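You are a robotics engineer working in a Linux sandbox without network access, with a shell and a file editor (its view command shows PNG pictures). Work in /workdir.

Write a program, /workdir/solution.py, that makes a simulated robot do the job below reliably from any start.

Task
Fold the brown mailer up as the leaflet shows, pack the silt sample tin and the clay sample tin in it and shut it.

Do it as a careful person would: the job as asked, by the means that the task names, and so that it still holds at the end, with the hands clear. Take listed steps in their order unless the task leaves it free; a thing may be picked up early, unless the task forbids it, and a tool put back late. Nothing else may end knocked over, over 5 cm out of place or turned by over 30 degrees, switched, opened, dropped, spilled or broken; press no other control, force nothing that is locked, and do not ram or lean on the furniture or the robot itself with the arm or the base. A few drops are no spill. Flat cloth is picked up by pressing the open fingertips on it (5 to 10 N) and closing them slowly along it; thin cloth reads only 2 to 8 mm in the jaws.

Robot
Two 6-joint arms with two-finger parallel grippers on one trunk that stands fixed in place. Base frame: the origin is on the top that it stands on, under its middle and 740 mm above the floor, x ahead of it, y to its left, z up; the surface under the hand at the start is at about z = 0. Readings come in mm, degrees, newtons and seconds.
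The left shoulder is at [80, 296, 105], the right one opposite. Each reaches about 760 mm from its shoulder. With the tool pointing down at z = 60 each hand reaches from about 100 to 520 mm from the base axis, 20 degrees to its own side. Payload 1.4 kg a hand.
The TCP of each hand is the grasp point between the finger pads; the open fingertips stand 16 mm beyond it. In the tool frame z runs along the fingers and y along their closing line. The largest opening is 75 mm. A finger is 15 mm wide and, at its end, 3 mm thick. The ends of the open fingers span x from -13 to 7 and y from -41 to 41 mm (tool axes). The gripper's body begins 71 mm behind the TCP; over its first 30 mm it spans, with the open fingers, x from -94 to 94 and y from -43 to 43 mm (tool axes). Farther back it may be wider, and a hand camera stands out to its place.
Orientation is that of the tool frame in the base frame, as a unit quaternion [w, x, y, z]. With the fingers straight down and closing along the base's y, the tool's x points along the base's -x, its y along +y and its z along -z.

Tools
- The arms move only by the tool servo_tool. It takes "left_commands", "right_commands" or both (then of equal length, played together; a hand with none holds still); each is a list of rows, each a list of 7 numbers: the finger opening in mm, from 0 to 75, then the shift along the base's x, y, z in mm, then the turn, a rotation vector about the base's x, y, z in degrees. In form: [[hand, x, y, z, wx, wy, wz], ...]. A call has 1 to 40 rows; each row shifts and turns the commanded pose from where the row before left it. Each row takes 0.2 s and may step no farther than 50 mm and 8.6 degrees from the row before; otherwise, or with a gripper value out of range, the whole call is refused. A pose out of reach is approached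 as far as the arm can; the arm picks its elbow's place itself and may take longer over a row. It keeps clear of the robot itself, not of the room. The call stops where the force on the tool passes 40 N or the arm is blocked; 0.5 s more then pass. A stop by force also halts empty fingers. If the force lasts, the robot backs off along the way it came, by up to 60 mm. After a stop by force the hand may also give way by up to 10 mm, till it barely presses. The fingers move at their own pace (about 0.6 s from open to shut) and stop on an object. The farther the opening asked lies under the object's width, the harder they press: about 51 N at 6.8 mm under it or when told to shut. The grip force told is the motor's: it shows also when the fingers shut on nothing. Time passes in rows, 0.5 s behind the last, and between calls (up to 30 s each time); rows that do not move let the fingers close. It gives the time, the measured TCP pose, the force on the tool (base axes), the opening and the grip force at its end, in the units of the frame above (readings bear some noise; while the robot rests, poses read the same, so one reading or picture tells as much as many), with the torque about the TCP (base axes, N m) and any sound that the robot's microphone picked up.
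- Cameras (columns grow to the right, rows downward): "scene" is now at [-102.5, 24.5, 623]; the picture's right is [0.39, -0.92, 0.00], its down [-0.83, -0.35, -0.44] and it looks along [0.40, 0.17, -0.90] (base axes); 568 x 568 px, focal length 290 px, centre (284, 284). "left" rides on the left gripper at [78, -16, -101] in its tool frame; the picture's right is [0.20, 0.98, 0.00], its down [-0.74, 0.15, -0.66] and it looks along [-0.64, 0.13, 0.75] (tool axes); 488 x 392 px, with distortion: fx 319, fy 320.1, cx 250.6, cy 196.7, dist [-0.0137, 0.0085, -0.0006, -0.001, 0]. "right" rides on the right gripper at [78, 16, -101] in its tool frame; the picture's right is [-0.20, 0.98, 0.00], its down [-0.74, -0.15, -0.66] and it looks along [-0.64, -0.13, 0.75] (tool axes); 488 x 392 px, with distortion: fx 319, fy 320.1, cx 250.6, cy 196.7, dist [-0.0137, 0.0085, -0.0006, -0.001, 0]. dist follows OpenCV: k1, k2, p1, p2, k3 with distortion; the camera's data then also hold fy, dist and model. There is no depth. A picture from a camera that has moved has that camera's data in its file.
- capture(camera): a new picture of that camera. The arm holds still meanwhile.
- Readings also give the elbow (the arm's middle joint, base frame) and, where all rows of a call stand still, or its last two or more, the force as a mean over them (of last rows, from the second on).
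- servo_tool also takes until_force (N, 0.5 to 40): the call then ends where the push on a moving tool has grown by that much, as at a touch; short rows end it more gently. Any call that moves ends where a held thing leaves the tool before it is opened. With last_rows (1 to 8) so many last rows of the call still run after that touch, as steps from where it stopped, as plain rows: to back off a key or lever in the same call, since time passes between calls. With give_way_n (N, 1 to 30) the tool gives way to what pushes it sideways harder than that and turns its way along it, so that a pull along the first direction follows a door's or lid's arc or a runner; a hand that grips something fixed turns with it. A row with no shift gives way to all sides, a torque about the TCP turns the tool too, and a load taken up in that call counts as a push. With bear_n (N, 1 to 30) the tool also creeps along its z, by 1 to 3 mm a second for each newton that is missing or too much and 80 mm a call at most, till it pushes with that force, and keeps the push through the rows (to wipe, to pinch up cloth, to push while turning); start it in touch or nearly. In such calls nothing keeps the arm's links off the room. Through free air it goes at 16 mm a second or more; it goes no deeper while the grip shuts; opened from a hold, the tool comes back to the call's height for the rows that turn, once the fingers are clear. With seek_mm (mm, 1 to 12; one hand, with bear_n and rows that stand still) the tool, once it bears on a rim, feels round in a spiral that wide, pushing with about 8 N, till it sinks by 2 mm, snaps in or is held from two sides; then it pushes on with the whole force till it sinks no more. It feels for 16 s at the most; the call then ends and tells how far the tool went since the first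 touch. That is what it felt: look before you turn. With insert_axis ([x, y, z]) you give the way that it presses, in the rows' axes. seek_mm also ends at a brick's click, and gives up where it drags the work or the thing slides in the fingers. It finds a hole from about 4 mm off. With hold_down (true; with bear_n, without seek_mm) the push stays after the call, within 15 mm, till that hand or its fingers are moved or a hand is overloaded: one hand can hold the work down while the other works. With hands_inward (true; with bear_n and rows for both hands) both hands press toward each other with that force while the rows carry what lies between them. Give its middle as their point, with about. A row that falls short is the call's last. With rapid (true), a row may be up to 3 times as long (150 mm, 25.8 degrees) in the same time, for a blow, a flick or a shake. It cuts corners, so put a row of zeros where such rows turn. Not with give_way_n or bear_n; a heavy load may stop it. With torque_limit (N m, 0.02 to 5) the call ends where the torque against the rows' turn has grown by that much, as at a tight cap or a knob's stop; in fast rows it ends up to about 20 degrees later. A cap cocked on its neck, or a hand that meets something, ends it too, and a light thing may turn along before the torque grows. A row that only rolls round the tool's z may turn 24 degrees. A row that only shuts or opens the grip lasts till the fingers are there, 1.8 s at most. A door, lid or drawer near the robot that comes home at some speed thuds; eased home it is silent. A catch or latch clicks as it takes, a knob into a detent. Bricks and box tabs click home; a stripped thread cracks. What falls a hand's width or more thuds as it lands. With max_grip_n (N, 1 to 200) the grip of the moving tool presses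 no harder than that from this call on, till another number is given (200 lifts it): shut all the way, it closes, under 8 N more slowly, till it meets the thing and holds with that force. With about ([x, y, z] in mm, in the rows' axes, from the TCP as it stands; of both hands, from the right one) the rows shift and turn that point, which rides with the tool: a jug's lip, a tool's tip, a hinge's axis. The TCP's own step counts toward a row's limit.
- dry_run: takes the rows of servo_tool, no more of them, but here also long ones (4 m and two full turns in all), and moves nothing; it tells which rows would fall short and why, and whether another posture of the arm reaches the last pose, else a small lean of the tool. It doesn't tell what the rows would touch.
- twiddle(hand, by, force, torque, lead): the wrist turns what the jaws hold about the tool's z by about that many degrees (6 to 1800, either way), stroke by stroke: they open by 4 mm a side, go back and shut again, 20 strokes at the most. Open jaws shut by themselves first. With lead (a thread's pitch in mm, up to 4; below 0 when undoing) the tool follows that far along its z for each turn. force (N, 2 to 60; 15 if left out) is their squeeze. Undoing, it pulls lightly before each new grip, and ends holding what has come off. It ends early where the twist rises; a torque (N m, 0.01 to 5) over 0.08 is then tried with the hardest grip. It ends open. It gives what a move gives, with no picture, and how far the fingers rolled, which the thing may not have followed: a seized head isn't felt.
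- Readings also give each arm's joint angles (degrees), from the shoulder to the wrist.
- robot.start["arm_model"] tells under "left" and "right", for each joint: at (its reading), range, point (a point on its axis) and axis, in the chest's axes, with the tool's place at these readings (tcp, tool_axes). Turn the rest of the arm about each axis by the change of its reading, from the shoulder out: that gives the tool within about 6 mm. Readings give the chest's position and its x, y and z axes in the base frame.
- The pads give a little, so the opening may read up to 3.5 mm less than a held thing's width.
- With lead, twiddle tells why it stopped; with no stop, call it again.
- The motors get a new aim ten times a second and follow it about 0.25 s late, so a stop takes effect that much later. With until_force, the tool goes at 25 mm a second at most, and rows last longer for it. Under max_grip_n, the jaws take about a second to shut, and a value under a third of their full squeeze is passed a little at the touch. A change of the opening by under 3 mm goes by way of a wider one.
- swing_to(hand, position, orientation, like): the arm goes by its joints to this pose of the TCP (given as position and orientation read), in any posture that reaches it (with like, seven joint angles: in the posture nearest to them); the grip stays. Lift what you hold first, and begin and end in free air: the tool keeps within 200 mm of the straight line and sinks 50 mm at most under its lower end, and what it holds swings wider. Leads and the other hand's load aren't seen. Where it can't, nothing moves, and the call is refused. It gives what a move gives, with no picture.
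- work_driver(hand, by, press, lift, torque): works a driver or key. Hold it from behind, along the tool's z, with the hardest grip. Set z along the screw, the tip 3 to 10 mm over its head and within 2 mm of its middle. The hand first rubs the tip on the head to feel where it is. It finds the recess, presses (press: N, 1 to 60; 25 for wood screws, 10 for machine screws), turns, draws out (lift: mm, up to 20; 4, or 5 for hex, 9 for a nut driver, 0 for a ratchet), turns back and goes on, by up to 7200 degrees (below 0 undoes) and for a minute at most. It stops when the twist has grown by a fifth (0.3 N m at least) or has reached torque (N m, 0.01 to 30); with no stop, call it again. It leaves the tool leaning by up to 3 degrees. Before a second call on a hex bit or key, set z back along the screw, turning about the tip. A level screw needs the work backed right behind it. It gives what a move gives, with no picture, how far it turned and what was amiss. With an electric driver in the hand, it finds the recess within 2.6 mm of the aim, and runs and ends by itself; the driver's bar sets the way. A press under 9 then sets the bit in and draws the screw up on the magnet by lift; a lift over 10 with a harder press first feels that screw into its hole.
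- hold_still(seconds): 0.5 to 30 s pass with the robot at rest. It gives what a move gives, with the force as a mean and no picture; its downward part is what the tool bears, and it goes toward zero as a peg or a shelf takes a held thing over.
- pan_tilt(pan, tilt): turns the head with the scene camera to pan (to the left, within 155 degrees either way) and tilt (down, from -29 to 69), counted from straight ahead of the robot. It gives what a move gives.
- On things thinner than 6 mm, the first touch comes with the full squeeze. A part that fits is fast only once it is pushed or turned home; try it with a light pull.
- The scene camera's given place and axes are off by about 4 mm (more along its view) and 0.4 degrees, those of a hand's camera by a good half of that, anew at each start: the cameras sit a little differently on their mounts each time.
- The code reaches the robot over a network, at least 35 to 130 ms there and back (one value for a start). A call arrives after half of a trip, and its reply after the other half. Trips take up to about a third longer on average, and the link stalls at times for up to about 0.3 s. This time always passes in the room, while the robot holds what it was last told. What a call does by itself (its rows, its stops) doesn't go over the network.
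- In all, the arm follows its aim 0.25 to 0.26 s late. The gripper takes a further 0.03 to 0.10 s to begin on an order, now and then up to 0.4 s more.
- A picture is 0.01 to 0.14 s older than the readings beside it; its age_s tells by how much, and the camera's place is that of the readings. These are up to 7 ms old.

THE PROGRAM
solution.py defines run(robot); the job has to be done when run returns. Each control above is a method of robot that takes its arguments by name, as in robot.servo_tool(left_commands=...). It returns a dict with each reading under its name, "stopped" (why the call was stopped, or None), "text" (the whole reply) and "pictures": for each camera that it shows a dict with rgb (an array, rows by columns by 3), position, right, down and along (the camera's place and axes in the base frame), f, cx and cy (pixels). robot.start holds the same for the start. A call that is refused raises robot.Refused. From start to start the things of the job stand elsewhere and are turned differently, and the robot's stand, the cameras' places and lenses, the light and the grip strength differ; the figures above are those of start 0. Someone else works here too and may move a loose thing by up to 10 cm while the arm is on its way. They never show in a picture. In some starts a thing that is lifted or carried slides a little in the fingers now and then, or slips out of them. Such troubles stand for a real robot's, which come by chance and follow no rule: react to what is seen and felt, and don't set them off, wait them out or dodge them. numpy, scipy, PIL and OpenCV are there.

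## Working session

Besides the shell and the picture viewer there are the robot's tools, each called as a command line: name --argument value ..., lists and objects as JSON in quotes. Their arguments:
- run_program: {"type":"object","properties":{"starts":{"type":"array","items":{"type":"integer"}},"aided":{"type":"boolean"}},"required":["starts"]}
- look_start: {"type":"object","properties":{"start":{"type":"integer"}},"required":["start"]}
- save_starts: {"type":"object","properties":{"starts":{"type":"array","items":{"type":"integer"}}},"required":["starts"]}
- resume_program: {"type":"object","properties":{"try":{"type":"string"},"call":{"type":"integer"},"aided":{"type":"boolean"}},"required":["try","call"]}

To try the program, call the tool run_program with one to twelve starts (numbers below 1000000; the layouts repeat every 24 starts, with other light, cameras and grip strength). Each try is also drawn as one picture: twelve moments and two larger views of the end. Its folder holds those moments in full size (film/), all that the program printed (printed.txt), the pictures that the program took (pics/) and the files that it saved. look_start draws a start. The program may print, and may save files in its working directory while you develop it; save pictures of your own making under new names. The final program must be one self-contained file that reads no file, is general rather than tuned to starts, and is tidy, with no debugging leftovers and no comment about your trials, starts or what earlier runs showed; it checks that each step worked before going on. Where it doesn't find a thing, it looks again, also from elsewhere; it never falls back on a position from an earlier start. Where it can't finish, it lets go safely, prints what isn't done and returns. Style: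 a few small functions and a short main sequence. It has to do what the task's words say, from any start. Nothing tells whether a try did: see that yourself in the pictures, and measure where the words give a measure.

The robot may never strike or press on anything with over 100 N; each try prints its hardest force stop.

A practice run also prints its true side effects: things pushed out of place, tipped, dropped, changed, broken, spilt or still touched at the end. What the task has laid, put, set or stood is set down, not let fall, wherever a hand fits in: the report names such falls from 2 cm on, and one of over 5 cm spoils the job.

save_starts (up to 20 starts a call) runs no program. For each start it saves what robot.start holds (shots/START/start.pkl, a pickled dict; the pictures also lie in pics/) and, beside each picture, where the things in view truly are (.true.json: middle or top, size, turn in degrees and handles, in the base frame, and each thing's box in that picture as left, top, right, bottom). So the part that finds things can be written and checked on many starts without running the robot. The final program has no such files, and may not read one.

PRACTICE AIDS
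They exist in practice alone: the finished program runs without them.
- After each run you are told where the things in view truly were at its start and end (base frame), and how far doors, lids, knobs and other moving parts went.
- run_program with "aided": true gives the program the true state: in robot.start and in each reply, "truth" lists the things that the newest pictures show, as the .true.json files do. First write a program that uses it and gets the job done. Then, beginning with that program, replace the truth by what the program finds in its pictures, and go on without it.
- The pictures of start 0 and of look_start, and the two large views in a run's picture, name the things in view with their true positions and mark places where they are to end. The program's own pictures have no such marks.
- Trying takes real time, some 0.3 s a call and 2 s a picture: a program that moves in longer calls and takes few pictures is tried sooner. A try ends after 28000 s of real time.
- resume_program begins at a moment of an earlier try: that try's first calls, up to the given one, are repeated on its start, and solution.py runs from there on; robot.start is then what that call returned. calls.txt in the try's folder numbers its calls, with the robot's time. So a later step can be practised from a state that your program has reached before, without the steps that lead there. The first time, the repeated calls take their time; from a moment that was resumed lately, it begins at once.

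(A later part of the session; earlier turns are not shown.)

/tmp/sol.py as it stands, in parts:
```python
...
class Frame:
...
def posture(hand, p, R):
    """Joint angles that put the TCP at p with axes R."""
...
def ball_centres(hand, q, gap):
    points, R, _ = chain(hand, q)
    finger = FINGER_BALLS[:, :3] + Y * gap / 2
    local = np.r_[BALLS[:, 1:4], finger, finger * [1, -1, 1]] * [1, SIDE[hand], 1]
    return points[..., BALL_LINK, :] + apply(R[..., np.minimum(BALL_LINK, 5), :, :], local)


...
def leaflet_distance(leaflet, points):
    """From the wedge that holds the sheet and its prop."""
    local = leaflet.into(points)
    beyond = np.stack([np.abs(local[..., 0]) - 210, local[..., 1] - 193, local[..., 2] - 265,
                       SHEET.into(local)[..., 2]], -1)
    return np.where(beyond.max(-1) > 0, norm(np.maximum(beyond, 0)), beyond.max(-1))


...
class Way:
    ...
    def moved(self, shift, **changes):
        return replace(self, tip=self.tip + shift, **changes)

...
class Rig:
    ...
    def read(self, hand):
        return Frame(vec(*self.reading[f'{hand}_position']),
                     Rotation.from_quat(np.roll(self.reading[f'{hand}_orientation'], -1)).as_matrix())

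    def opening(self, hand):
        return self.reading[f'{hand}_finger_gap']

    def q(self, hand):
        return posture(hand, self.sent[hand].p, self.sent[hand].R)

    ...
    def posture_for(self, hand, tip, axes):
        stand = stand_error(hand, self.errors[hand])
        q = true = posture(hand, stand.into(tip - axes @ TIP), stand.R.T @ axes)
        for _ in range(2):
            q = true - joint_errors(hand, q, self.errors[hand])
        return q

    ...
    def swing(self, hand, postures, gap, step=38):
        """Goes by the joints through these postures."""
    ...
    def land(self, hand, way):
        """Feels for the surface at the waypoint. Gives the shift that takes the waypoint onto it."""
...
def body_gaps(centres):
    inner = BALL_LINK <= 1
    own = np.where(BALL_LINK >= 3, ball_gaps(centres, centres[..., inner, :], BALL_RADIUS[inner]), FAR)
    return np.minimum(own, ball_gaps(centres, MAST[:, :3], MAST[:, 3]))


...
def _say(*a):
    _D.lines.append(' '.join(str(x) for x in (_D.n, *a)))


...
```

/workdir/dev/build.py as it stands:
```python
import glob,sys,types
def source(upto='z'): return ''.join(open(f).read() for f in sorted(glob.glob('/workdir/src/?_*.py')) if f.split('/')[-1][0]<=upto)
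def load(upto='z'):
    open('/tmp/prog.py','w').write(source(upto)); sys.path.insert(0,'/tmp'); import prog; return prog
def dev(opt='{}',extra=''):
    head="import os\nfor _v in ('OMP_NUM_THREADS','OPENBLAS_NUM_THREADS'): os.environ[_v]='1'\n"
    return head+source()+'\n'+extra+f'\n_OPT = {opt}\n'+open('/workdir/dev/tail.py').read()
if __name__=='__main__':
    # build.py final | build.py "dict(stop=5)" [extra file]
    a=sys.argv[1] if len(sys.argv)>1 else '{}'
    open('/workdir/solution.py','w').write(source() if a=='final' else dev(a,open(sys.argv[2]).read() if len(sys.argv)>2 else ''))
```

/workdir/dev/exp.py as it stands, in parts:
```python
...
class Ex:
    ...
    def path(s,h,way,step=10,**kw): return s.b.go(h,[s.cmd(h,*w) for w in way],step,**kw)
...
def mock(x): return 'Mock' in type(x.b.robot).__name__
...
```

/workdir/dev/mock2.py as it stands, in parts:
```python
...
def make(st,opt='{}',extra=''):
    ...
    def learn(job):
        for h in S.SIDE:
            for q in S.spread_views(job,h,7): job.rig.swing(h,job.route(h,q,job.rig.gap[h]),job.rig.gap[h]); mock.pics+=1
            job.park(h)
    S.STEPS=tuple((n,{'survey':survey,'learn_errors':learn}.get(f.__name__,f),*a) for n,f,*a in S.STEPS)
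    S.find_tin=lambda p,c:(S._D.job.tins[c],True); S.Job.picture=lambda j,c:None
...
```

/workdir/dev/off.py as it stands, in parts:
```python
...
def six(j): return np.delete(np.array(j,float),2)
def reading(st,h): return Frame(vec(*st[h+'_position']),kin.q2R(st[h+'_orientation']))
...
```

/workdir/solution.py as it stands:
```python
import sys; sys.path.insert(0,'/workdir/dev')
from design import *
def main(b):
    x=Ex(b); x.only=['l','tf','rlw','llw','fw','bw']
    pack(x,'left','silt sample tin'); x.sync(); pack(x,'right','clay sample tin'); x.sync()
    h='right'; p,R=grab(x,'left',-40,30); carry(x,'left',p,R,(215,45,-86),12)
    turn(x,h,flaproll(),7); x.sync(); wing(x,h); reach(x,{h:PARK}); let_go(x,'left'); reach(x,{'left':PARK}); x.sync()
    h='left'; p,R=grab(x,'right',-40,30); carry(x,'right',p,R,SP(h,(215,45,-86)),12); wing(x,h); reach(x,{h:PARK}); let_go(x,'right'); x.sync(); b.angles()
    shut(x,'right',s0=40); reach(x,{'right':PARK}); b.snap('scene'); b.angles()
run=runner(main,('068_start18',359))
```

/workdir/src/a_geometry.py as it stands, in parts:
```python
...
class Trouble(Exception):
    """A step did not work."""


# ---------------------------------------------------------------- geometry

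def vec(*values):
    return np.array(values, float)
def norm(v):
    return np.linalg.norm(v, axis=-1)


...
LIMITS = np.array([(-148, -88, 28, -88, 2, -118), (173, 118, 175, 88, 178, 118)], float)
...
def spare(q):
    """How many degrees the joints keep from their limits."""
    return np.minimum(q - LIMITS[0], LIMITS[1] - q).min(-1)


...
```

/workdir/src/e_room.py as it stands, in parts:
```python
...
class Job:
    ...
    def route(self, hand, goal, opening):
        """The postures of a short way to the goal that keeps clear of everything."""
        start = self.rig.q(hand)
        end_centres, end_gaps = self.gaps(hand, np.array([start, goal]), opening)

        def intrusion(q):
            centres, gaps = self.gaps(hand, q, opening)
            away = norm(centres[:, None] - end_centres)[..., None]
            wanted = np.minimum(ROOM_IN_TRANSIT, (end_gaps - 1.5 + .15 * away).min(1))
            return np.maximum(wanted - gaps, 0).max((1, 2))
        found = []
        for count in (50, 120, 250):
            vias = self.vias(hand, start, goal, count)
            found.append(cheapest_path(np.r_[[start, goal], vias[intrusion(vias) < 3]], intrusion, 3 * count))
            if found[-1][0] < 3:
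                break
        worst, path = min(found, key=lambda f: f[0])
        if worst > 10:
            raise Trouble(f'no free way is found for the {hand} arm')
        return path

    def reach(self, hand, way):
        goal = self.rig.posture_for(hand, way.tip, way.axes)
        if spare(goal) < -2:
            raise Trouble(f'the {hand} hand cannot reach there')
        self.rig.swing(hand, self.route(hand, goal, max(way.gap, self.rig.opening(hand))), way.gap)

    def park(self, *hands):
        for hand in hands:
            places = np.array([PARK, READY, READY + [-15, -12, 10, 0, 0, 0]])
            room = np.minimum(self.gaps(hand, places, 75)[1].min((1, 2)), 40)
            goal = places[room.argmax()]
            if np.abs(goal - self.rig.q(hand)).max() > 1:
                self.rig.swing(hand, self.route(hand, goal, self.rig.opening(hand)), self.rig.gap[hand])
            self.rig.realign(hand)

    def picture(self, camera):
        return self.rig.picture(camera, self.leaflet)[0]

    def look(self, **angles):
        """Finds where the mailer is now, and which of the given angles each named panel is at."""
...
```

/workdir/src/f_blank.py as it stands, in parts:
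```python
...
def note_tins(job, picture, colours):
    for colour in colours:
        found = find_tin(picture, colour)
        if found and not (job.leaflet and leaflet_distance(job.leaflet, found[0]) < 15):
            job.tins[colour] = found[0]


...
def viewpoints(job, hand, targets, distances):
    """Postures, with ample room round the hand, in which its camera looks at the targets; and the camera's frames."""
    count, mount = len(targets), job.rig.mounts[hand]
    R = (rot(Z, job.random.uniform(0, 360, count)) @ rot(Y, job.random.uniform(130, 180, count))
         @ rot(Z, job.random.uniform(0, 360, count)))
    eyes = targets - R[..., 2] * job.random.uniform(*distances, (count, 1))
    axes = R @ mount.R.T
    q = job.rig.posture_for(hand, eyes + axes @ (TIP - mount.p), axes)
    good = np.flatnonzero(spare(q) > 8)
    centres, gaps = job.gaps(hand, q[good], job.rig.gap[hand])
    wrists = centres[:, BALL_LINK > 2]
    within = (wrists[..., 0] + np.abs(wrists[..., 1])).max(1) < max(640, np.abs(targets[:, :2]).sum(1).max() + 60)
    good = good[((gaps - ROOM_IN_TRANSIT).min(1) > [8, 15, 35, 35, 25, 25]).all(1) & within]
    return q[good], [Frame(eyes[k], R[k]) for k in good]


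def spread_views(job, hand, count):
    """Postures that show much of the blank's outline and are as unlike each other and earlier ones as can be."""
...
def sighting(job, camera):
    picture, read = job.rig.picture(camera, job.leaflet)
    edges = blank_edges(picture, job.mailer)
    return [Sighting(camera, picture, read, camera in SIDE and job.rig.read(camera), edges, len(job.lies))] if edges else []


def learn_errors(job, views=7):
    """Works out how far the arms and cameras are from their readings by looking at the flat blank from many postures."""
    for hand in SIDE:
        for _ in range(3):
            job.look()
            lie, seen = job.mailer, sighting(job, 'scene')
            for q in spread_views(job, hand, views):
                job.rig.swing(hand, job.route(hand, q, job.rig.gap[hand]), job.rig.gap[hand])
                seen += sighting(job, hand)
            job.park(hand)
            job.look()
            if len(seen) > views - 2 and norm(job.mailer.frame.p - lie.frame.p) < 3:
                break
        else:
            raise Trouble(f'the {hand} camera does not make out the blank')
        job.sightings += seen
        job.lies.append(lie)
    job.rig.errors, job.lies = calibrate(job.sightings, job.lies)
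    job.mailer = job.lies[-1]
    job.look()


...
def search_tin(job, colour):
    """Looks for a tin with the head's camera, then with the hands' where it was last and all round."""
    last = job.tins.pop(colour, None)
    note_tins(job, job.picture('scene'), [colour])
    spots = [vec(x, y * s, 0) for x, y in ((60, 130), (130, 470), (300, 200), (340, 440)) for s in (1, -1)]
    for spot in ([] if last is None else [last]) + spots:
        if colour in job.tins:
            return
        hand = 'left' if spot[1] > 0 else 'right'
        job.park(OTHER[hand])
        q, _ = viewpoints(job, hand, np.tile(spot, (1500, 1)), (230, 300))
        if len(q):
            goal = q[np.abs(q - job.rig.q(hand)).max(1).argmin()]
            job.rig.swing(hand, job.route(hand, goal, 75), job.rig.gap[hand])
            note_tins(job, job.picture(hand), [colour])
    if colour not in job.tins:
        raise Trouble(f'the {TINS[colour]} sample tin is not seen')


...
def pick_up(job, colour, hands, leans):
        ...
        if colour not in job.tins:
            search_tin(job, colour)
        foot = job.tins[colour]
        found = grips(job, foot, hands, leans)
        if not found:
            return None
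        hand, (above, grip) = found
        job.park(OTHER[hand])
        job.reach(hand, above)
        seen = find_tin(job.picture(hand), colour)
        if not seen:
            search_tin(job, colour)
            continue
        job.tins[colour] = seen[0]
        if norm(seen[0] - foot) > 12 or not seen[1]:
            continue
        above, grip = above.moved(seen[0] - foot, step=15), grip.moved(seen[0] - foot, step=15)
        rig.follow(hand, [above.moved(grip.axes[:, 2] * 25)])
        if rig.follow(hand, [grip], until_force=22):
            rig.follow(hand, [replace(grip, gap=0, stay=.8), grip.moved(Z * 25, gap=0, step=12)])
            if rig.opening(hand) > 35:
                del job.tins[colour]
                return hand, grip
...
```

```bash
cd /workdir; python3 - <<'E'
p='src/a_geometry.py'; s=open(p).read()
s=s.replace('''    """How many degrees the joints keep from their limits."""
    return np.minimum(q - LIMITS[0], LIMITS[1] - q).min(-1)
''','''    """How many degrees the joints keep from their limits, and from bringing the wrist over the arm's base."""
    out = np.sin(np.radians(np.cumsum(q[..., 1:4], -1) - [0, 13.8, 0])) @ [264, 252, 73.5] + 20
    return np.minimum(np.minimum(q - LIMITS[0], LIMITS[1] - q).min(-1), (out - 45) / 4)
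''')
open(p,'w').write(s)
p='src/e_room.py'; s=open(p).read()
s=s.replace('''            return np.maximum(wanted - gaps, 0).max((1, 2))
''','''            return np.maximum((wanted - gaps).max((1, 2)), 5 * (min(4, spare(start), spare(goal)) - spare(q))).clip(0)
''')
s=s.replace('''    def reach(self, hand, way):
        goal = self.rig.posture_for(hand, way.tip, way.axes)
        if spare(goal) < -2:
            raise Trouble(f'the {hand} hand cannot reach there')
        self.rig.swing(hand, self.route(hand, goal, max(way.gap, self.rig.opening(hand))), way.gap)
''','''    def travel(self, hand, goal, gap=None):
        gap = self.rig.gap[hand] if gap is None else gap
        if spare(goal) < -2:
            raise NoWay(f'the {hand} hand cannot reach there')
        self.rig.swing(hand, self.route(hand, goal, max(gap, self.rig.opening(hand))), gap)

    def reach(self, hand, way):
        self.travel(hand, self.rig.posture_for(hand, way.tip, way.axes), way.gap)
''')
s=s.replace("raise Trouble(f'no free way","raise NoWay(f'no free way")
s=s.replace("self.rig.swing(hand, self.route(hand, goal, self.rig.opening(hand)), self.rig.gap[hand])","self.travel(hand, goal)")
open(p,'w').write(s)
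p='src/a_geometry.py'; s=open(p).read()
s=s.replace('''    """A step did not work."""
''','''    """A step did not work."""


class NoWay(Trouble):
    """An arm cannot get to a place, and has not moved."""
''')
open(p,'w').write(s)
p='src/f_blank.py'; s=open(p).read()
s=s.replace('''                job.rig.swing(hand, job.route(hand, q, job.rig.gap[hand]), job.rig.gap[hand])
                seen += sighting(job, hand)
''','''                with suppress(NoWay):
                    job.travel(hand, q)
                    seen += sighting(job, hand)
''')
s=s.replace('''        if len(q):
            goal = q[np.abs(q - job.rig.q(hand)).max(1).argmin()]
            job.rig.swing(hand, job.route(hand, goal, 75), job.rig.gap[hand])
            note_tins(job, job.picture(hand), [colour])
''','''        for goal in q[np.argsort(np.abs(q - job.rig.q(hand)).max(1))[:3]]:
            with suppress(NoWay):
                job.travel(hand, goal)
                note_tins(job, job.picture(hand), [colour])
                break
''')
s=s.replace("good = np.flatnonzero(spare(q) > 8)","good = np.flatnonzero((spare(q) > 8) & (np.abs(q[:, 4] - 90) < 60))")
s=s.replace('''    job.reach(hand, above)
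    job.look()
    if norm(job.mailer.frame.out(path[0]) - start.tip) > 5:
        return True
    try:
        shift = job.rig.land(hand, start)
''','''    try:
        job.reach(hand, above)
        job.look()
        if norm(job.mailer.frame.out(path[0]) - start.tip) > 5:
            return True
        shift = job.rig.land(hand, start)
''')
open(p,'w').write(s)
p='dev/mock2.py'; s=open(p).read()
s=s.replace("""            for q in S.spread_views(job,h,7): job.rig.swing(h,job.route(h,q,job.rig.gap[h]),job.rig.gap[h]); mock.pics+=1""","""            for q in S.spread_views(job,h,7):
                try: job.travel(h,q); mock.pics+=1
                except S.NoWay: S._say('MOCK view skipped')""")
open(p,'w').write(s)
E
cd dev; (python3 mock2.py "{}" 0 1 2 3 4 6 7 8 9 10 11 > /tmp/o1.txt 2>&1 &) ; python3 mock2.py "{}" 12 13 14 15 16 17 18 19 20 23 ; sleep 25; cat /tmp/o1.txt; grep MOCK /tmp/trace*.txt
```

```text
# 12 ALL OK 838.4000000000003 
   pics 84 cpu 28 pushes 3
# 13 ALL OK 912.4 
   pics 92 cpu 38 pushes 7
# 14 ALL OK 825.8000000000004 
   pics 82 cpu 23 pushes 2
# 15 ALL OK 823.6000000000001 
   pics 82 cpu 23 pushes 2
# 16 ALL OK 845.4000000000002 
   pics 84 cpu 26 pushes 3
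# 17 ALL OK 839.6000000000003 
   pics 84 cpu 29 pushes 3
# 18 ALL OK 823.2 
   pics 80 cpu 27 pushes 1
# 19 ALL OK 940.4 
   pics 92 cpu 38 pushes 7
# 20 ALL OK 834.0000000000001 
   pics 82 cpu 37 pushes 2
# 23 ALL OK 841.8000000000001 
   pics 82 cpu 24 pushes 2
/tmp/trace.txt:8   MOCK left servo_tool<swing<learn {'self': -46, 'joint': -77}
/tmp/trace.txt:10   MOCK left servo_tool<swing<learn {'self': 3}
/tmp/trace10.txt:59   MOCK right servo_tool<stroke<prise<lift_lid {'other': 2}
/tmp/trace10.txt:60   MOCK right servo_tool<stroke<lift_lid {'other': 5}
/tmp/trace10.txt:63   MOCK left servo_tool<pin_down<lift_lid {'self': -7}
/tmp/trace10.txt:70   MOCK left servo_tool<lift<lift_lid {'self': -6}
/tmp/trace10.txt:82   MOCK right servo_tool<stroke<raise_front {'other': -17}
/tmp/trace10.txt:83   MOCK right servo_tool<stroke<raise_front {'other': -23}
/tmp/trace10.txt:85   MOCK right servo_tool<stroke<raise_front {'other': -19}
/tmp/trace10.txt:140   MOCK right servo_tool<swing<reach<approach<take_hold<lock_sid {'joint': 3}
/tmp/trace10.txt:147   MOCK right servo_tool<swing<reach<approach<lock_side {'joint': 3}
/tmp/trace10.txt:191   MOCK right servo_tool<swing<park<pack_tin<pack_tins {'joint': 3}
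/tmp/trace11.txt:143   MOCK right servo_tool<swing<reach<approach<take_hold<lock_sid {'joint': 3}
/tmp/trace11.txt:150   MOCK right servo_tool<swing<reach<approach<lock_side {'joint': 3}
/tmp/trace11.txt:194   MOCK right servo_tool<swing<park<pack_tin<pack_tins {'joint': 3}
/tmp/trace15.txt:2   MOCK right servo_tool<swing<travel<park<survey {'leaf': 5}
/tmp/trace15.txt:64   MOCK right servo_tool<stroke<lift_lid {'leaf': 9}
/tmp/trace2.txt:67   MOCK right servo_tool<stroke<lift_lid {'leaf': 9}
/tmp/trace6.txt:42 MOCK view skipped
/tmp/trace9.txt:8   MOCK left servo_tool<swing<learn {'self': -46, 'joint': -77}
/tmp/trace9.txt:10   MOCK left servo_tool<swing<learn {'self': 3}
```

```bash
sleep 45; cat /tmp/o1.txt; cd /workdir/dev; grep MOCK /tmp/trace{0,1,3,4,7,8,9,10,11}.txt; python3 build.py "{}"
```

```text
/tmp/trace11.txt:143   MOCK right servo_tool<swing<reach<approach<take_hold<lock_sid {'joint': 3}
/tmp/trace11.txt:150   MOCK right servo_tool<swing<reach<approach<lock_side {'joint': 3}
/tmp/trace11.txt:194   MOCK right servo_tool<swing<park<pack_tin<pack_tins {'joint': 3}
```

run_program --starts '[18,0,1,14]' --aided true

```text
start 18: the program ran to its end; ended at 26 s after 18 calls; force stops 0; side effects: none; picture: runs/074_start18/film.png
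truly, at the start (base frame, mm): brown mailer middle [149.0, 2.0, 2.0], turned -61.0 degrees; silt sample tin middle [273.0, 283.0, 12.0], turned -64.0 degrees; brown mailer inside top [152.0, 4.0, 3.0], turned -61.0 degrees; clay sample tin middle [274.0, -199.0, 12.0], turned -17.0 degrees; brown mailer tuck flap middle [357.0, 117.0, 2.0], turned to -0.0 degrees (shut 90.0, open 0.0); brown mailer left lid wing middle [244.0, 165.0, 2.0], turned to 0.0 degrees (shut 90.0, open 0.0); brown mailer right inner wall middle [234.0, -153.0, 2.0], turned to 0.0 degrees (shut 90.0, open 0.0); brown mailer lid middle [290.0, 80.0, 2.0], turned to -0.0 degrees (shut 90.0, open 0.0); brown mailer right wall top middle [220.0, -126.0, 2.0], turned to 0.0 degrees (shut 90.0, open 0.0); mailer leaflet middle [522.0, 22.0, 133.0], turned -93.0 degrees; brown mailer right back ear middle [271.0, -54.0, 2.0], turned to 0.0 degrees (shut 90.0, open 0.0); brown mailer right outer wall middle [205.0, -99.0, 2.0], turned to -0.0 degrees (shut 90.0, open 0.0); brown mailer left back ear middle [167.0, 136.0, 2.0], turned to 0.0 degrees (shut 90.0, open 0.0); brown mailer right lid wing middle [338.0, -5.0, 2.0], turned to 0.0 degrees (shut 90.0, open 0.0); brown mailer back wall middle [220.0, 42.0, 2.0], turned to -0.0 degrees (shut 90.0, open 0.0); brown mailer right front ear middle [131.0, -131.0, 2.0], turned to -0.0 degrees (shut 90.0, open 0.0)
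truly, at the end (base frame, mm): brown mailer middle [149.0, 2.0, 2.0], turned -61.0 degrees; silt sample tin middle [273.0, 283.0, 12.0], turned -64.0 degrees; brown mailer inside top [152.0, 4.0, 3.0], turned -61.0 degrees; clay sample tin middle [274.0, -199.0, 12.0], turned -17.0 degrees; brown mailer left outer wall middle [93.0, 104.0, 2.0], turned to -0.0 degrees (shut 90.0, open 0.0); brown mailer left wall top middle [78.0, 131.0, 2.0], turned to 0.0 degrees (shut 90.0, open 0.0); brown mailer left back ear middle [167.0, 136.0, 2.0], turned to 0.0 degrees (shut 90.0, open 0.0); brown mailer left inner wall middle [64.0, 158.0, 2.0], turned to 0.0 degrees (shut 90.0, open 0.0); brown mailer left front ear middle [26.0, 59.0, 2.0], turned to -0.0 degrees (shut 90.0, open 0.0); brown mailer back wall middle [220.0, 42.0, 2.0], turned to -0.0 degrees (shut 90.0, open 0.0); brown mailer left lid wing middle [244.0, 165.0, 2.0], turned to 0.0 degrees (shut 90.0, open 0.0); brown mailer front wall middle [78.0, -37.0, 2.0], turned to 0.0 degrees (shut 90.0, open 0.0); brown mailer lid middle [290.0, 80.0, 2.0], turned to -0.0 degrees (shut 90.0, open 0.0); brown mailer right inner wall middle [234.0, -153.0, 2.0], turned to 0.0 degrees (shut 90.0, open 0.0); brown mailer right back ear middle [271.0, -54.0, 2.0], turned to 0.0 degrees (shut 90.0, open 0.0); brown mailer right outer wall middle [205.0, -99.0, 2.0], turned to -0.0 degrees (shut 90.0, open 0.0)
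truly, parts that move: brown mailer tuck flap turns from 90 (shut) to 0 (open) degrees: -0 at the start, -0 to -0 on the way, -0 at the end; brown mailer left lid wing turns from 90 (shut) to 0 (open) degrees: 0 at the start, 0 to 0 on the way, 0 at the end; brown mailer right inner wall turns from 90 (shut) to 0 (open) degrees: 0 at the start, 0 to 0 on the way, 0 at the end; brown mailer lid turns from 90 (shut) to 0 (open) degrees: -0 at the start, -0 to -0 on the way, -0 at the end; brown mailer right wall top turns from 90 (shut) to 0 (open) degrees: 0 at the start, 0 to 0 on the way, 0 at the end; brown mailer right back ear turns from 90 (shut) to 0 (open) degrees: 0 at the start, 0 to 0 on the way, 0 at the end; brown mailer right outer wall turns from 90 (shut) to 0 (open) degrees: -0 at the start, -0 to -0 on the way, -0 at the end; brown mailer left back ear turns from 90 (shut) to 0 (open) degrees: 0 at the start, 0 to 0 on the way, 0 at the end
FAILED 1 Trouble('an arm fell short') ['learn_errors:1047', 'travel:879', 'swing:703', 'play:675']  @149,2,-61

start 0: the program ran to its end; ended at 55 s after 36 calls; force stops 0; side effects: none; picture: runs/074_start0/film.png
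truly, at the start (base frame, mm): brown mailer middle [136.0, 154.0, 2.0], turned -89.0 degrees; silt sample tin middle [117.0, 486.0, 12.0], turned 150.0 degrees; brown mailer inside top [140.0, 154.0, 3.0], turned -89.0 degrees; clay sample tin middle [338.0, -176.0, 12.0], turned 123.0 degrees; brown mailer tuck flap middle [374.0, 158.0, 2.0], turned to -0.0 degrees (shut 90.0, open 0.0); brown mailer left lid wing middle [297.0, 253.0, 2.0], turned to 0.0 degrees (shut 90.0, open 0.0); brown mailer lid middle [298.0, 156.0, 2.0], turned to -0.0 degrees (shut 90.0, open 0.0); mailer leaflet middle [517.0, 105.0, 133.0], turned -80.0 degrees; brown mailer left back ear middle [215.0, 263.0, 2.0], turned to 0.0 degrees (shut 90.0, open 0.0); brown mailer back wall middle [218.0, 155.0, 2.0], turned to -0.0 degrees (shut 90.0, open 0.0); brown mailer right lid wing middle [300.0, 59.0, 2.0], turned to 0.0 degrees (shut 90.0, open 0.0); brown mailer right back ear middle [218.0, 46.0, 2.0], turned to 0.0 degrees (shut 90.0, open 0.0); brown mailer left outer wall middle [134.0, 270.0, 2.0], turned to -0.0 degrees (shut 90.0, open 0.0); brown mailer left wall top middle [134.0, 300.0, 2.0], turned to 0.0 degrees (shut 90.0, open 0.0); brown mailer left inner wall middle [133.0, 331.0, 2.0], turned to 0.0 degrees (shut 90.0, open 0.0); brown mailer right outer wall middle [138.0, 38.0, 2.0], turned to -0.0 degrees (shut 90.0, open 0.0)
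truly, at the end (base frame, mm): brown mailer middle [136.0, 154.0, 2.0], turned -89.0 degrees; silt sample tin middle [117.0, 486.0, 12.0], turned 150.0 degrees; brown mailer inside top [140.0, 154.0, 3.0], turned -89.0 degrees; clay sample tin middle [338.0, -176.0, 12.0], turned 123.0 degrees; brown mailer right wall top middle [139.0, 7.0, 2.0], turned to 0.0 degrees (shut 90.0, open 0.0); brown mailer right inner wall middle [139.0, -24.0, 2.0], turned to 0.0 degrees (shut 90.0, open 0.0); brown mailer right outer wall middle [138.0, 38.0, 2.0], turned to -0.0 degrees (shut 90.0, open 0.0); brown mailer right front ear middle [58.0, 44.0, 2.0], turned to -0.0 degrees (shut 90.0, open 0.0); brown mailer right back ear middle [218.0, 46.0, 2.0], turned to 0.0 degrees (shut 90.0, open 0.0); brown mailer front wall middle [55.0, 152.0, 2.0], turned to 0.0 degrees (shut 90.0, open 0.0); brown mailer right lid wing middle [300.0, 59.0, 2.0], turned to 0.0 degrees (shut 90.0, open 0.0); brown mailer back wall middle [218.0, 155.0, 2.0], turned to -0.0 degrees (shut 90.0, open 0.0); brown mailer left lid wing middle [297.0, 253.0, 2.0], turned to 0.0 degrees (shut 90.0, open 0.0); brown mailer lid middle [298.0, 156.0, 2.0], turned to -0.0 degrees (shut 90.0, open 0.0); brown mailer left back ear middle [215.0, 263.0, 2.0], turned to 0.0 degrees (shut 90.0, open 0.0); brown mailer tuck flap middle [374.0, 158.0, 2.0], turned to -0.0 degrees (shut 90.0, open 0.0)
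truly, parts that move: brown mailer tuck flap turns from 90 (shut) to 0 (open) degrees: -0 at the start, -0 to -0 on the way, -0 at the end; brown mailer left lid wing turns from 90 (shut) to 0 (open) degrees: 0 at the start, 0 to 0 on the way, 0 at the end; brown mailer lid turns from 90 (shut) to 0 (open) degrees: -0 at the start, -0 to -0 on the way, -0 at the end; brown mailer left back ear turns from 90 (shut) to 0 (open) degrees: 0 at the start, 0 to 0 on the way, 0 at the end; brown mailer back wall turns from 90 (shut) to 0 (open) degrees: -0 at the start, -0 to -0 on the way, -0 at the end; brown mailer right lid wing turns from 90 (shut) to 0 (open) degrees: 0 at the start, 0 to 0 on the way, 0 at the end; brown mailer right back ear turns from 90 (shut) to 0 (open) degrees: 0 at the start, 0 to 0 on the way, 0 at the end; brown mailer left outer wall turns from 90 (shut) to 0 (open) degrees: -0 at the start, -0 to -0 on the way, -0 at the end
FAILED 1 Trouble('an arm fell short') ['learn_errors:1047', 'travel:879', 'swing:703', 'play:675']  @136,154,-89

start 1: the program ran to its end; ended at 57 s after 36 calls; force stops 0; side effects: none; picture: runs/074_start1/film.png
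truly, at the start (base frame, mm): brown mailer middle [149.0, 128.0, 2.0], turned 117.0 degrees; silt sample tin middle [187.0, -176.0, 12.0], turned -10.0 degrees; brown mailer inside top [146.0, 126.0, 3.0], turned 117.0 degrees; clay sample tin middle [101.0, 555.0, 12.0], turned 125.0 degrees; brown mailer front wall middle [221.0, 165.0, 2.0], turned to 0.0 degrees (shut 90.0, open 0.0); brown mailer right front ear middle [170.0, 261.0, 2.0], turned to -0.0 degrees (shut 90.0, open 0.0); brown mailer left front ear middle [270.0, 68.0, 2.0], turned to -0.0 degrees (shut 90.0, open 0.0); brown mailer right outer wall middle [96.0, 231.0, 2.0], turned to -0.0 degrees (shut 90.0, open 0.0); brown mailer left inner wall middle [231.0, -30.0, 2.0], turned to 0.0 degrees (shut 90.0, open 0.0); brown mailer right wall top middle [82.0, 258.0, 2.0], turned to 0.0 degrees (shut 90.0, open 0.0); brown mailer right inner wall middle [68.0, 285.0, 2.0], turned to 0.0 degrees (shut 90.0, open 0.0); brown mailer left outer wall middle [203.0, 25.0, 2.0], turned to -0.0 degrees (shut 90.0, open 0.0); brown mailer left wall top middle [217.0, -3.0, 2.0], turned to 0.0 degrees (shut 90.0, open 0.0); brown mailer back wall middle [77.0, 90.0, 2.0], turned to -0.0 degrees (shut 90.0, open 0.0); brown mailer right back ear middle [28.0, 187.0, 2.0], turned to 0.0 degrees (shut 90.0, open 0.0); brown mailer left back ear middle [128.0, -5.0, 2.0], turned to 0.0 degrees (shut 90.0, open 0.0)
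truly, at the end (base frame, mm): brown mailer middle [149.0, 128.0, 2.0], turned 117.0 degrees; silt sample tin middle [187.0, -176.0, 12.0], turned -10.0 degrees; brown mailer inside top [146.0, 126.0, 3.0], turned 117.0 degrees; brown mailer left lid wing middle [50.0, -33.0, 2.0], turned to 0.0 degrees (shut 90.0, open 0.0); brown mailer left back ear middle [128.0, -5.0, 2.0], turned to 0.0 degrees (shut 90.0, open 0.0); brown mailer lid middle [6.0, 53.0, 2.0], turned to -0.0 degrees (shut 90.0, open 0.0); brown mailer back wall middle [77.0, 90.0, 2.0], turned to -0.0 degrees (shut 90.0, open 0.0); brown mailer tuck flap middle [-62.0, 18.0, 2.0], turned to -0.0 degrees (shut 90.0, open 0.0); brown mailer left outer wall middle [203.0, 25.0, 2.0], turned to -0.0 degrees (shut 90.0, open 0.0); brown mailer left wall top middle [217.0, -3.0, 2.0], turned to 0.0 degrees (shut 90.0, open 0.0); brown mailer left inner wall middle [231.0, -30.0, 2.0], turned to 0.0 degrees (shut 90.0, open 0.0); brown mailer right lid wing middle [-40.0, 139.0, 2.0], turned to 0.0 degrees (shut 90.0, open 0.0); brown mailer right back ear middle [28.0, 187.0, 2.0], turned to 0.0 degrees (shut 90.0, open 0.0); brown mailer left front ear middle [270.0, 68.0, 2.0], turned to -0.0 degrees (shut 90.0, open 0.0); brown mailer front wall middle [221.0, 165.0, 2.0], turned to 0.0 degrees (shut 90.0, open 0.0); brown mailer right outer wall middle [96.0, 231.0, 2.0], turned to -0.0 degrees (shut 90.0, open 0.0)
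truly, parts that move: brown mailer front wall turns from 90 (shut) to 0 (open) degrees: 0 at the start, 0 to 0 on the way, 0 at the end; brown mailer right front ear turns from 90 (shut) to 0 (open) degrees: -0 at the start, -0 to -0 on the way, -0 at the end; brown mailer left front ear turns from 90 (shut) to 0 (open) degrees: -0 at the start, -0 to -0 on the way, -0 at the end; brown mailer right outer wall turns from 90 (shut) to 0 (open) degrees: -0 at the start, -0 to -0 on the way, -0 at the end; brown mailer left inner wall turns from 90 (shut) to 0 (open) degrees: 0 at the start, 0 to 0 on the way, 0 at the end; brown mailer right wall top turns from 90 (shut) to 0 (open) degrees: 0 at the start, 0 to 0 on the way, 0 at the end; brown mailer right inner wall turns from 90 (shut) to 0 (open) degrees: 0 at the start, 0 to 0 on the way, 0 at the end; brown mailer left outer wall turns from 90 (shut) to 0 (open) degrees: -0 at the start, -0 to -0 on the way, -0 at the end
FAILED 1 Trouble('an arm fell short') ['learn_errors:1047', 'travel:879', 'swing:703', 'play:675']  @149,128,117

start 14: the program ran to its end; ended at 211 s after 110 calls; force stops 1, the hardest at 40 N; side effects: mailer lid is still touched; picture: runs/074_start14/film.png
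truly, at the start (base frame, mm): brown mailer middle [173.0, 141.0, 2.0], turned -114.0 degrees; silt sample tin middle [103.0, 499.0, 12.0], turned -31.0 degrees; brown mailer inside top [176.0, 140.0, 3.0], turned -114.0 degrees; clay sample tin middle [294.0, -195.0, 12.0], turned 76.0 degrees; mailer leaflet middle [521.0, 225.0, 133.0], turned -80.0 degrees; brown mailer left lid wing middle [360.0, 164.0, 2.0], turned to 0.0 degrees (shut 90.0, open 0.0); brown mailer left back ear middle [290.0, 208.0, 2.0], turned to 0.0 degrees (shut 90.0, open 0.0); brown mailer left inner wall middle [245.0, 303.0, 2.0], turned to 0.0 degrees (shut 90.0, open 0.0); brown mailer left wall top middle [232.0, 276.0, 2.0], turned to 0.0 degrees (shut 90.0, open 0.0); brown mailer left outer wall middle [220.0, 247.0, 2.0], turned to -0.0 degrees (shut 90.0, open 0.0); brown mailer lid middle [320.0, 76.0, 2.0], turned to -0.0 degrees (shut 90.0, open 0.0); brown mailer back wall middle [247.0, 108.0, 2.0], turned to -0.0 degrees (shut 90.0, open 0.0); brown mailer tuck flap middle [390.0, 45.0, 2.0], turned to -0.0 degrees (shut 90.0, open 0.0); brown mailer left front ear middle [143.0, 273.0, 2.0], turned to -0.0 degrees (shut 90.0, open 0.0); brown mailer right lid wing middle [282.0, -13.0, 2.0], turned to 0.0 degrees (shut 90.0, open 0.0); brown mailer front wall middle [98.0, 174.0, 2.0], turned to 0.0 degrees (shut 90.0, open 0.0)
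truly, at the end (base frame, mm): brown mailer middle [117.0, 6.0, 2.0], turned -91.0 degrees; silt sample tin middle [103.0, 499.0, 12.0], turned -31.0 degrees; brown mailer inside top [121.0, 6.0, 3.0], turned -91.0 degrees; clay sample tin middle [223.0, -403.0, 12.0], turned 76.0 degrees; brown mailer lid middle [279.0, 4.0, 2.0], turned to 0.0 degrees (shut 90.0, open 0.0); brown mailer left lid wing middle [281.0, 101.0, 2.0], turned to 0.6 degrees (shut 90.0, open 0.0); brown mailer back wall middle [199.0, 5.0, 2.0], turned to -0.1 degrees (shut 90.0, open 0.0); brown mailer left back ear middle [199.0, 113.0, 2.0], turned to 0.3 degrees (shut 90.0, open 0.0); brown mailer tuck flap middle [355.0, 3.0, 2.0], turned to 0.1 degrees (shut 90.0, open 0.0); brown mailer right lid wing middle [278.0, -93.0, 2.0], turned to 0.1 degrees (shut 90.0, open 0.0); brown mailer left outer wall middle [119.0, 122.0, 2.0], turned to 0.0 degrees (shut 90.0, open 0.0); brown mailer right back ear middle [196.0, -104.0, 2.0], turned to 0.6 degrees (shut 90.0, open 0.0); brown mailer left wall top middle [119.0, 153.0, 2.0], turned to -0.1 degrees (shut 90.0, open 0.0); brown mailer left inner wall middle [120.0, 183.0, 2.0], turned to 0.1 degrees (shut 90.0, open 0.0); brown mailer right outer wall middle [116.0, -110.0, 2.0], turned to 0.1 degrees (shut 90.0, open 0.0); brown mailer front wall middle [36.0, 7.0, 2.0], turned to 0.0 degrees (shut 90.0, open 0.0)
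truly, parts that move: brown mailer left lid wing turns from 90 (shut) to 0 (open) degrees: 0 at the start, 0 to 0.6 on the way, 0.6 at the end; brown mailer left back ear turns from 90 (shut) to 0 (open) degrees: 0 at the start, 0 to 0.3 on the way, 0.3 at the end; brown mailer left inner wall turns from 90 (shut) to 0 (open) degrees: 0 at the start, 0 to 0.1 on the way, 0.1 at the end; brown mailer left wall top turns from 90 (shut) to 0 (open) degrees: 0 at the start, -0.1 to 0 on the way, -0.1 at the end; brown mailer left outer wall turns from 90 (shut) to 0 (open) degrees: -0 at the start, -0 to 0.1 on the way, 0 at the end; brown mailer lid turns from 90 (shut) to 0 (open) degrees: -0 at the start, -0 to 0.1 on the way, 0 at the end; brown mailer back wall turns from 90 (shut) to 0 (open) degrees: -0 at the start, -0.1 to -0 on the way, -0.1 at the end; brown mailer tuck flap turns from 90 (shut) to 0 (open) degrees: -0 at the start, -0 to 0.1 on the way, 0.1 at the end
FAILED 5 Trouble('stopped in row 4 (left hand): the force on the tool passed its limit at 40 N (the readings are from after the stop); the commanded pose is now the measured one') ['lift_lid:1536', 'pin_down:1521', '_g:1802', 'pin:729', '_g:1802', 'land:720', 'follow:690', 'play:675']  @117,6,-91
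```

```bash
cd /workdir/runs; for s in 18 0 1 14; do echo "#### $s"; cut -c1-420 074_start$s/trace.txt; done; tail -3 074_start18/calls.txt | cut -c1-300
```

```text
#### 18
0 == 0 finding the blank
0   tin blue (array([275.8, 283.7,   0. ]), np.False_) [273.0, 283.0, 12.0] note_tins<survey
0   tin red (array([ 279.8, -199.8,    0. ]), np.True_) [274.0, -199.0, 12.0] note_tins<survey
6 == done 0 clock 7 cpu 1  @149,2,-61
6 == 1 learning the arms
7   look 0.98 err [ 4.9 -0.9 -0.1]   learn_errors
17    ! swing<travel<learn_errors ["left hand out of reach, approached as far as the arm can: row 34 (row 34: the arm would meet the robot's body; short by 4.0 mm and 7.0 degrees)"]
17 FAILED Trouble('an arm fell short') ['learn_errors:1047', 'travel:879', 'swing:703', 'play:675']
#### 0
0 == 0 finding the blank
0   tin blue (array([111. , 492.3,   0. ]), np.True_) [117.0, 486.0, 12.0] note_tins<survey
0   tin red (array([ 333.8, -170.6,    0. ]), np.True_) [338.0, -176.0, 12.0] note_tins<survey
6 == done 0 clock 6 cpu 1  @136,154,-89
6 == 1 learning the arms
7   look 0.95 err [-2.   3.2  0.1]   learn_errors
24   look 0.95 err [-2.2  3.   0.1]   learn_errors
25   look 0.95 err [-2.1  3.1  0.1]   learn_errors
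35    ! swing<travel<learn_errors ["right hand out of reach, approached as far as the arm can: row 24 (row 24: the arm would meet the robot's body; short by 7.0 mm and 7.0 degrees)"]
35 FAILED Trouble('an arm fell short') ['learn_errors:1047', 'travel:879', 'swing:703', 'play:675']
#### 1
0 == 0 finding the blank
0   tin blue (array([ 186.6, -175.2,    0. ]), np.False_) [187.0, -176.0, 12.0] note_tins<survey
0   tin red (array([102.3, 562.7,   0. ]), np.False_) [101.0, 555.0, 12.0] note_tins<survey
6 == done 0 clock 7 cpu 1  @149,128,117
6 == 1 learning the arms
7   look 0.78 err [2.6 2.8 0.3]   learn_errors
19    ! swing<travel<learn_errors ['the left forearm leant on something, up to 8 N']
24   look 0.79 err [2.4 2.8 0.3]   learn_errors
25   look 0.78 err [2.7 2.7 0.3]   learn_errors
35    ! swing<travel<learn_errors ["right hand out of reach, approached as far as the arm can: row 2 (row 2: the arm would meet the robot's body; short by 6.0 mm and 2.0 degrees)"]
35 FAILED Trouble('an arm fell short') ['learn_errors:1047', 'travel:879', 'swing:703', 'play:675']
#### 14
0 == 0 finding the blank
0   tin blue (array([102.4, 506.2,   0. ]), np.True_) [103.0, 499.0, 12.0] note_tins<survey
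0   tin red (array([ 296.7, -186.2,    0. ]), np.False_) [294.0, -195.0, 12.0] note_tins<survey
6 == done 0 clock 7 cpu 1  @173,141,-114
6 == 1 learning the arms
7   look 0.98 err [2.8 6.  0.3]   learn_errors
24   look 0.97 err [2.8 6.1 0.3]   learn_errors
25   look 0.97 err [2.8 6.1 0.3]   learn_errors
42   look 0.97 err [2.8 6.  0.3]   learn_errors
42  calibrate 16 ('left', array([ 0. , -0.9,  0.3,  1.2, -1.2,  5.2,  0.1,  0.1,  0.2,  0.7,  7.4,  5. , -3.2, -0.2, -0.7, -0.6,  1.5,  2.3,  0. , -0.2, -0.2])) ('right', array([ 0.2,  0.2,  0.7,  2.4,  1.7, -0.4,  0. ,  0. ,  0.2,  0.5,  8.6,  6.5, -0.4,  0. , -1.2,  2.1,  0.7,  3.9, -0.1,  0.2,  0.1])) ('scene', array([ 0.8,  1.5,  0.8, -0.3,  0.2, -0. ]))
43   look 0.98 err [-3.   1.7  0.3]   learn_errors
43 == done 1 clock 67 cpu 10  @173,141,-114
43 == 2 moving the tins aside
45   tin red (array([ 286.8, -193.8,    0. ]), np.True_) [294.0, -195.0, 12.0] pick_up<set_aside<clear_table
47   tin red (array([ 287.6, -193.9,    0. ]), np.True_) [294.0, -195.0, 12.0] pick_up<set_aside<clear_table
50  pick_up red ('right', 45.5)
53 == done 2 clock 86 cpu 0  @173,141,-114
53 == 3 laying the blank ready
55   look 0.98 err [-2.9  1.6  0.3]   push_blank<lay_blank
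57   land l [ 0.8 -0.1  0.2]
60   look 0.98 err [-1.5  2.2 -0.3]   push_blank<lay_blank
60  push True 278 [-215.   32.] len 120 turn 8  @133,35,-107
62   look 0.97 err [-1.5  2.2 -0.3]   push_blank<lay_blank
64   land l [ 0.5 -1.3  0.7]
67   look 1.00 err [-1.6  1.6  0.1]   push_blank<lay_blank
67  push True 309 [-180.    62.3] len 89 turn 19  @103,19,-91
68 == done 3 clock 132 cpu 12  @103,19,-91
68 == 4 learning the arms there
69   look 1.00 err [-1.6  1.8  0.1]   learn_errors
86   look 1.00 err [-1.6  1.8  0.2]   learn_errors
87   look 1.00 err [-1.6  1.9  0.2]   learn_errors
104   look 1.00 err [-1.6  1.8  0.1]   learn_errors
104  calibrate 32 ('left', array([-0.1, -0.4,  0.4,  0.8, -1.2,  4.9,  0.1,  0.1,  0.3,  0.3,  5.3,  4.7, -1.1, -0. , -0.8, -0.4,  1. ,  3. , -0.1, -0.2, -0.2])) ('right', array([ 0.4, -0.6,  1.3,  1.8,  1.5, -0.2,  0.1,  0. ,  0.4,  0.3,  9.9,  4. ,  3.5, -0.7, -1. ,  2.9, -0.4,  4.7, -0.3,  0.1, -0.1])) ('scene', array([ 1. ,  2. ,  0.5, -0.4,  0.3,  0. ]))
105   look 1.00 err [-2.7  1.3  0.1]   learn_errors
105 == done 4 clock 195 cpu 18  @103,19,-91
105 == 5 lifting the lid
107   look 1.00 err [-2.6  1.3  0.1]   approach<pin_down<lift_lid
109    ! land<pin<pin_down<lift_lid ['stopped in row 4 (left hand): the force on the tool passed its limit at 40 N (the readings are from after the stop); the commanded pose is now the measured one']
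109 FAILED Trouble('stopped in row 4 (left hand): the force on the tool passed its limit at 40 N (the readings are from after the stop); the commanded pose is now the measured one') ['lift_lid:1536', 'pin_down:1521', '_g:1802', 'pin:729', '_g:1802', 'land:720', 'follow:690', 'play:675']
16 18.0 s capture
17 25.6 s servo_tool
18 25.7 s capture
```

```bash
cd /workdir/dev; cat coll.py | head -60; cat > /tmp/a.py <<'E'
import sys; sys.path.insert(0,'/workdir/dev')
from off import *
for st,n in ((18,17),(0,35),(1,35),(1,19),(1,18)):
    L=pickle.load(open(f'/workdir/runs/074_start{st}/log.pkl','rb'))
    e=L[n]
    for h in SIDE:
        f=reading(e['state'],h); q=posture(h,f.p,f.R); c=ball_centres(h,q,75); g=body_gaps(c)-BALL_RADIUS; g[BALL_LINK==0]=99
        print(st,n,h,q,six(e['state'][h+'_joint angles']),'gap',g.min().round(),'ball',g.argmin(),BALL_LINK[g.argmin()],c[g.argmin()], 'tcp',f.p, 'leaf', (leaflet_distance(Frame(*e['leaflet']),c)-BALL_RADIUS).min().round())
E
python3 /tmp/a.py
```

```text
from lib import *
def links(h,q):
    s=SIDE[h]; R=rot(Z,-s*q[0]); p=np.array([60,300*s,105.])+R@[20,0,0]; R1=R@rot(Y,q[1]); p2=p+R1@Z*L1; R2=R1@rot(Y,q[2]); p3=p2+R2@rot(Y,-A2)@Z*L2
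    R3=R2@rot(Y,q[3]); p4=p3+R3@Z*L3; R4=R3@rot(X,-s*(q[4]-90)); R5=R4@rot(Z,-s*q[5]); M=np.diag([1,s,1.])
    return np.array([[60,300*s,0],p,p,p2,p3,p4,p4+R5@TOFF]),np.array([M,R@M,R1@M,R2@M,R3@M,R4@M,R5@M])
S0=[(0,0,0,20,45),(0,0,-60,-10,35),(0,0,60,-10,35),(0,0,0,55,40),(1,0,0,0,50)]+[(2,0,0,z,36) for z in (50,100,150,200)]+[(2,0,0,264,50),(3,-50,0,10,42)]+[(3,-60,0,z,33) for z in (60,110,160,205)]+[(4,0,0,0,42),(4,-20,0,35,35),(4,-65,0,73,35),(4,-40,0,73,35),(5,0,0,0,35),(5,0,0,35,32)]+[(6,-44,0,-100,33),(6,-75,20,-68,24),(6,-75,-20,-68,24),(6,-15,20,-68,24),(6,-15,-20,-68,24),(6,-45,0,-45,22),(6,-15,0,-38,22),(6,-12,0,-12,15),(6,0,0,8,8),(6,86,-18,-110,22),(6,45,-12,-108,10),(6,10,-8,-108,10)]
S0=np.array(S0,float); LK=S0[:,0].astype(int)
MAST=np.array([(0,0,25,42)]+[(-z*.2,0,z,27) for z in range(70,600,40)],float)
OWN=np.array([[a>=4 and b<=2 for b in LK] for a in LK]); MOV=LK>=2
def spheres(h,q,S):
    P,R=links(h,q); return P[LK]+np.einsum('nij,nj->ni',R[LK],S[:,:3])
try: SF,MF=pickle.load(open('/workdir/dev/coll.pkl','rb'))
except Exception: pass
def gaps(Q):
    C={h:spheres(h,q,SF) for h,q in Q.items()}; d=lambda a,ra,b,rb:np.linalg.norm(a[:,None]-b[None],axis=2)-ra[:,None]-rb[None]; r=SF[:,3]; o={}
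    for h in C: o[h]=min(d(C[h],r,C[h],r)[OWN].min(),d(C[h][MOV],r[MOV],MF[:,:3],MF[:,3]).min())
    if len(C)==2: o['both']=d(C['left'],r,C['right'],r).min()
    return o
if __name__=='__main__':
    import re,glob
    from scipy.optimize import minimize
    from collections import Counter
    D=sum([pickle.load(open(f,'rb')) for f in glob.glob('/workdir/runs/*/dry.pkl')],[]); A=[];why=Counter()
    for Q,q0,t in D:
        n=len(list(Q.values())[0]); f=sorted((int(a),b) for a,b in re.findall(r'\(row (\d+): ([^;]*)',t)); k=f[0][0]-1 if f else n
        if f: why[f[0][1]]+=1
        def add(i,y):
            L=[links(h,Q[h][i] if h in Q else q0[h]) for h in H]; A.append(([l[0] for l in L],[l[1] for l in L],y))
        if f and 'meet' in f[0][1] and k>=7: add(k,-1)
        for i in (k-1,k-3):
            if i>=6: add(i,1)
    print(why); P=np.array([a[0] for a in A])[:,:,LK]; R=np.array([a[1] for a in A])[:,:,LK]; y=np.array([a[2] for a in A]); n=len(LK); m=len(MAST)
    I,J=np.nonzero(OWN); mi,mj=np.nonzero(np.outer(MOV,np.ones(m))); bi,bj=np.nonzero(np.outer(LK>=2,LK>=0))
    I,J=np.r_[I,I+n,mi,mi+n,bi],np.r_[J,J+n,mj+2*n,mj+2*n,bj+n]
    x0=np.r_[S0[:,1:].ravel(),MAST.ravel()]; N=np.arange(len(y))
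    def world(x):
        S=x[:4*n].reshape(n,4); M=x[4*n:].reshape(m,4); C=(P+np.einsum('ahnij,nj->ahni',R,S[:,:3])).reshape(len(y),2*n,3)
        return np.concatenate([C,np.broadcast_to(M[:,:3],(len(y),m,3))],1),np.r_[S[:,3],S[:,3],M[:,3]]
    x=x0.copy()
    for rnd in range(4):
        C,r=world(x); K=np.array([np.argsort(np.linalg.norm(c[I]-c[J],axis=1)-r[I]-r[J])[:14] for c in C]); i,j=I[K],J[K]
        def f(x):
            C,r=world(x); v=C[N[:,None],i]-C[N[:,None],j]; L=np.linalg.norm(v,axis=2); d=L-r[i]-r[j]; w=np.exp(-(d-d.min(1)[:,None])/1.); g=d.min(1)-np.log(w.sum(1)); w/=w.sum(1)[:,None]
            z=-y*g/2.5; wt=np.where(y<0,2,1); l=np.logaddexp(0,z); dg=wt*-y/2.5/(1+np.exp(-z))/(1+l/3); G=np.zeros_like(C); gr=np.zeros(len(r)); u=(dg[:,None]*w)
            np.add.at(G,(N[:,None],i),u[...,None]*v/L[...,None]); np.add.at(G,(N[:,None],j),-u[...,None]*v/L[...,None]); np.add.at(gr,i,-u); np.add.at(gr,j,-u)
            gS=np.c_[np.einsum('ahnij,ahni->nj',R,G[:,:2*n].reshape(-1,2,n,3)),gr[:n]+gr[n:2*n]]; gM=np.c_[G[:,2*n:].sum(0),gr[2*n:]]; f.g=g
            return (wt*3*np.log1p(l/3)).sum()+((x-x0)**2).sum()/200,np.r_[gS.ravel(),gM.ravel()]+(x-x0)/100
        x=minimize(f,x,jac=True,method='L-BFGS-B',options=dict(maxiter=120)).x; f(x)
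        print('hit',np.percentile(f.g[y<0],[50,90,97,100]),'free',np.percentile(f.g[y>0],[0,1,3,10]))
    S=x[:4*n].reshape(n,4); M=x[4*n:].reshape(m,4); pickle.dump((S,M),open('/workdir/dev/coll.pkl','wb')); print(np.c_[LK,S].round().astype(int).tolist(),M.round().astype(int).tolist())
def worst(h,q):
    C=spheres(h,q,SF); r=SF[:,3]; d=np.linalg.norm(C[:,None]-C[None],axis=2)-r[:,None]-r[None]; d[~OWN]=999; i,j=np.unravel_index(d.argmin(),d.shape)
    e=np.linalg.norm(C[:,None]-MF[None,:,:3],axis=2)-r[:,None]-MF[None,:,3]; e[~MOV]=999; k,l=np.unravel_index(e.argmin(),e.shape)
    return ('own',round(d[i,j]),int(i),int(j),'mast',round(e[k,l]),int(k),int(l))
18 17 left [120.8 -44.2 155.9  51.4 139.2 -69.8] [120.6 -44.4 155.8  51.4 139.1 -70.2] gap 40.0 ball 16 4 [ 21.7 191.3 170.5] tcp [132.6 122.6 110.8] leaf 293.0
18 17 right [ 12.1 -15.1  95.2  72.   90.    0.1] [ 12.1 -15.1  95.1  72.1  90.    0.1] gap 97.0 ball 27 6 [ 182.8 -256.   285.1] tcp [ 309.7 -246.1  228.6] leaf 194.0
0 35 left [ 11.8 -15.   95.   71.7  89.9   0.2] [ 11.8 -15.   95.   71.7  90.    0.2] gap 98.0 ball 27 6 [184.7 256.2 285. ] tcp [312.  247.2 229.2] leaf 148.0
0 35 right [ 94.3  -7.2 124.8  33.8 112.5 -41.1] [ 94.2  -7.4 124.9  33.9 112.4 -41.3] gap 20.0 ball 46 6 [ 50.3  -4.2 118.8] tcp [127.4  11.7 100.8] leaf 283.0
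1 35 left [ 11.9 -14.9  94.8  72.   90.   -0.2] [ 11.9 -15.   94.8  72.1  89.9  -0.2] gap 97.0 ball 27 6 [184.2 256.9 285.7] tcp [311.2 247.2 229.5] leaf 190.0
1 35 right [ 63.5 -18.8 147.5  10.8  49.8  87.7] [ 63.5 -18.9 147.4  11.   49.9  87.7] gap 10.0 ball 31 6 [39.8 -9.7 84.9] tcp [ 56.3   8.4 116.6] leaf 248.0
1 19 left [ 93.9  13.4 115.5  77.2 124.8 -61.3] [ 93.8  13.5 115.4  77.3 124.8 -61.3] gap 18.0 ball 14 3 [ 37.2 -35.3 163.4] tcp [172.5  84.3  94.9] leaf 190.0
1 19 right [ 11.9 -15.3  95.2  72.1  89.7  -0.2] [ 12.  -15.3  95.3  72.   89.8  -0.1] gap 96.0 ball 27 6 [ 182.3 -257.   285.2] tcp [ 309.2 -246.8  228.7] leaf 433.0
1 18 left [142.4 -21.6 143.7  72.4 142.3 -51. ] [142.3 -21.6 143.6  72.4 142.3 -51.2] gap 36.0 ball 46 6 [ 40.6 189.9 118.2] tcp [ 75.2 118.9 134.7] leaf 101.0
1 18 right [ 11.9 -15.3  95.2  72.1  89.7  -0.2] [ 12.  -15.3  95.3  72.1  89.8  -0.1] gap 96.0 ball 27 6 [ 182.3 -257.   285.2] tcp [ 309.2 -246.8  228.7] leaf 433.0
```

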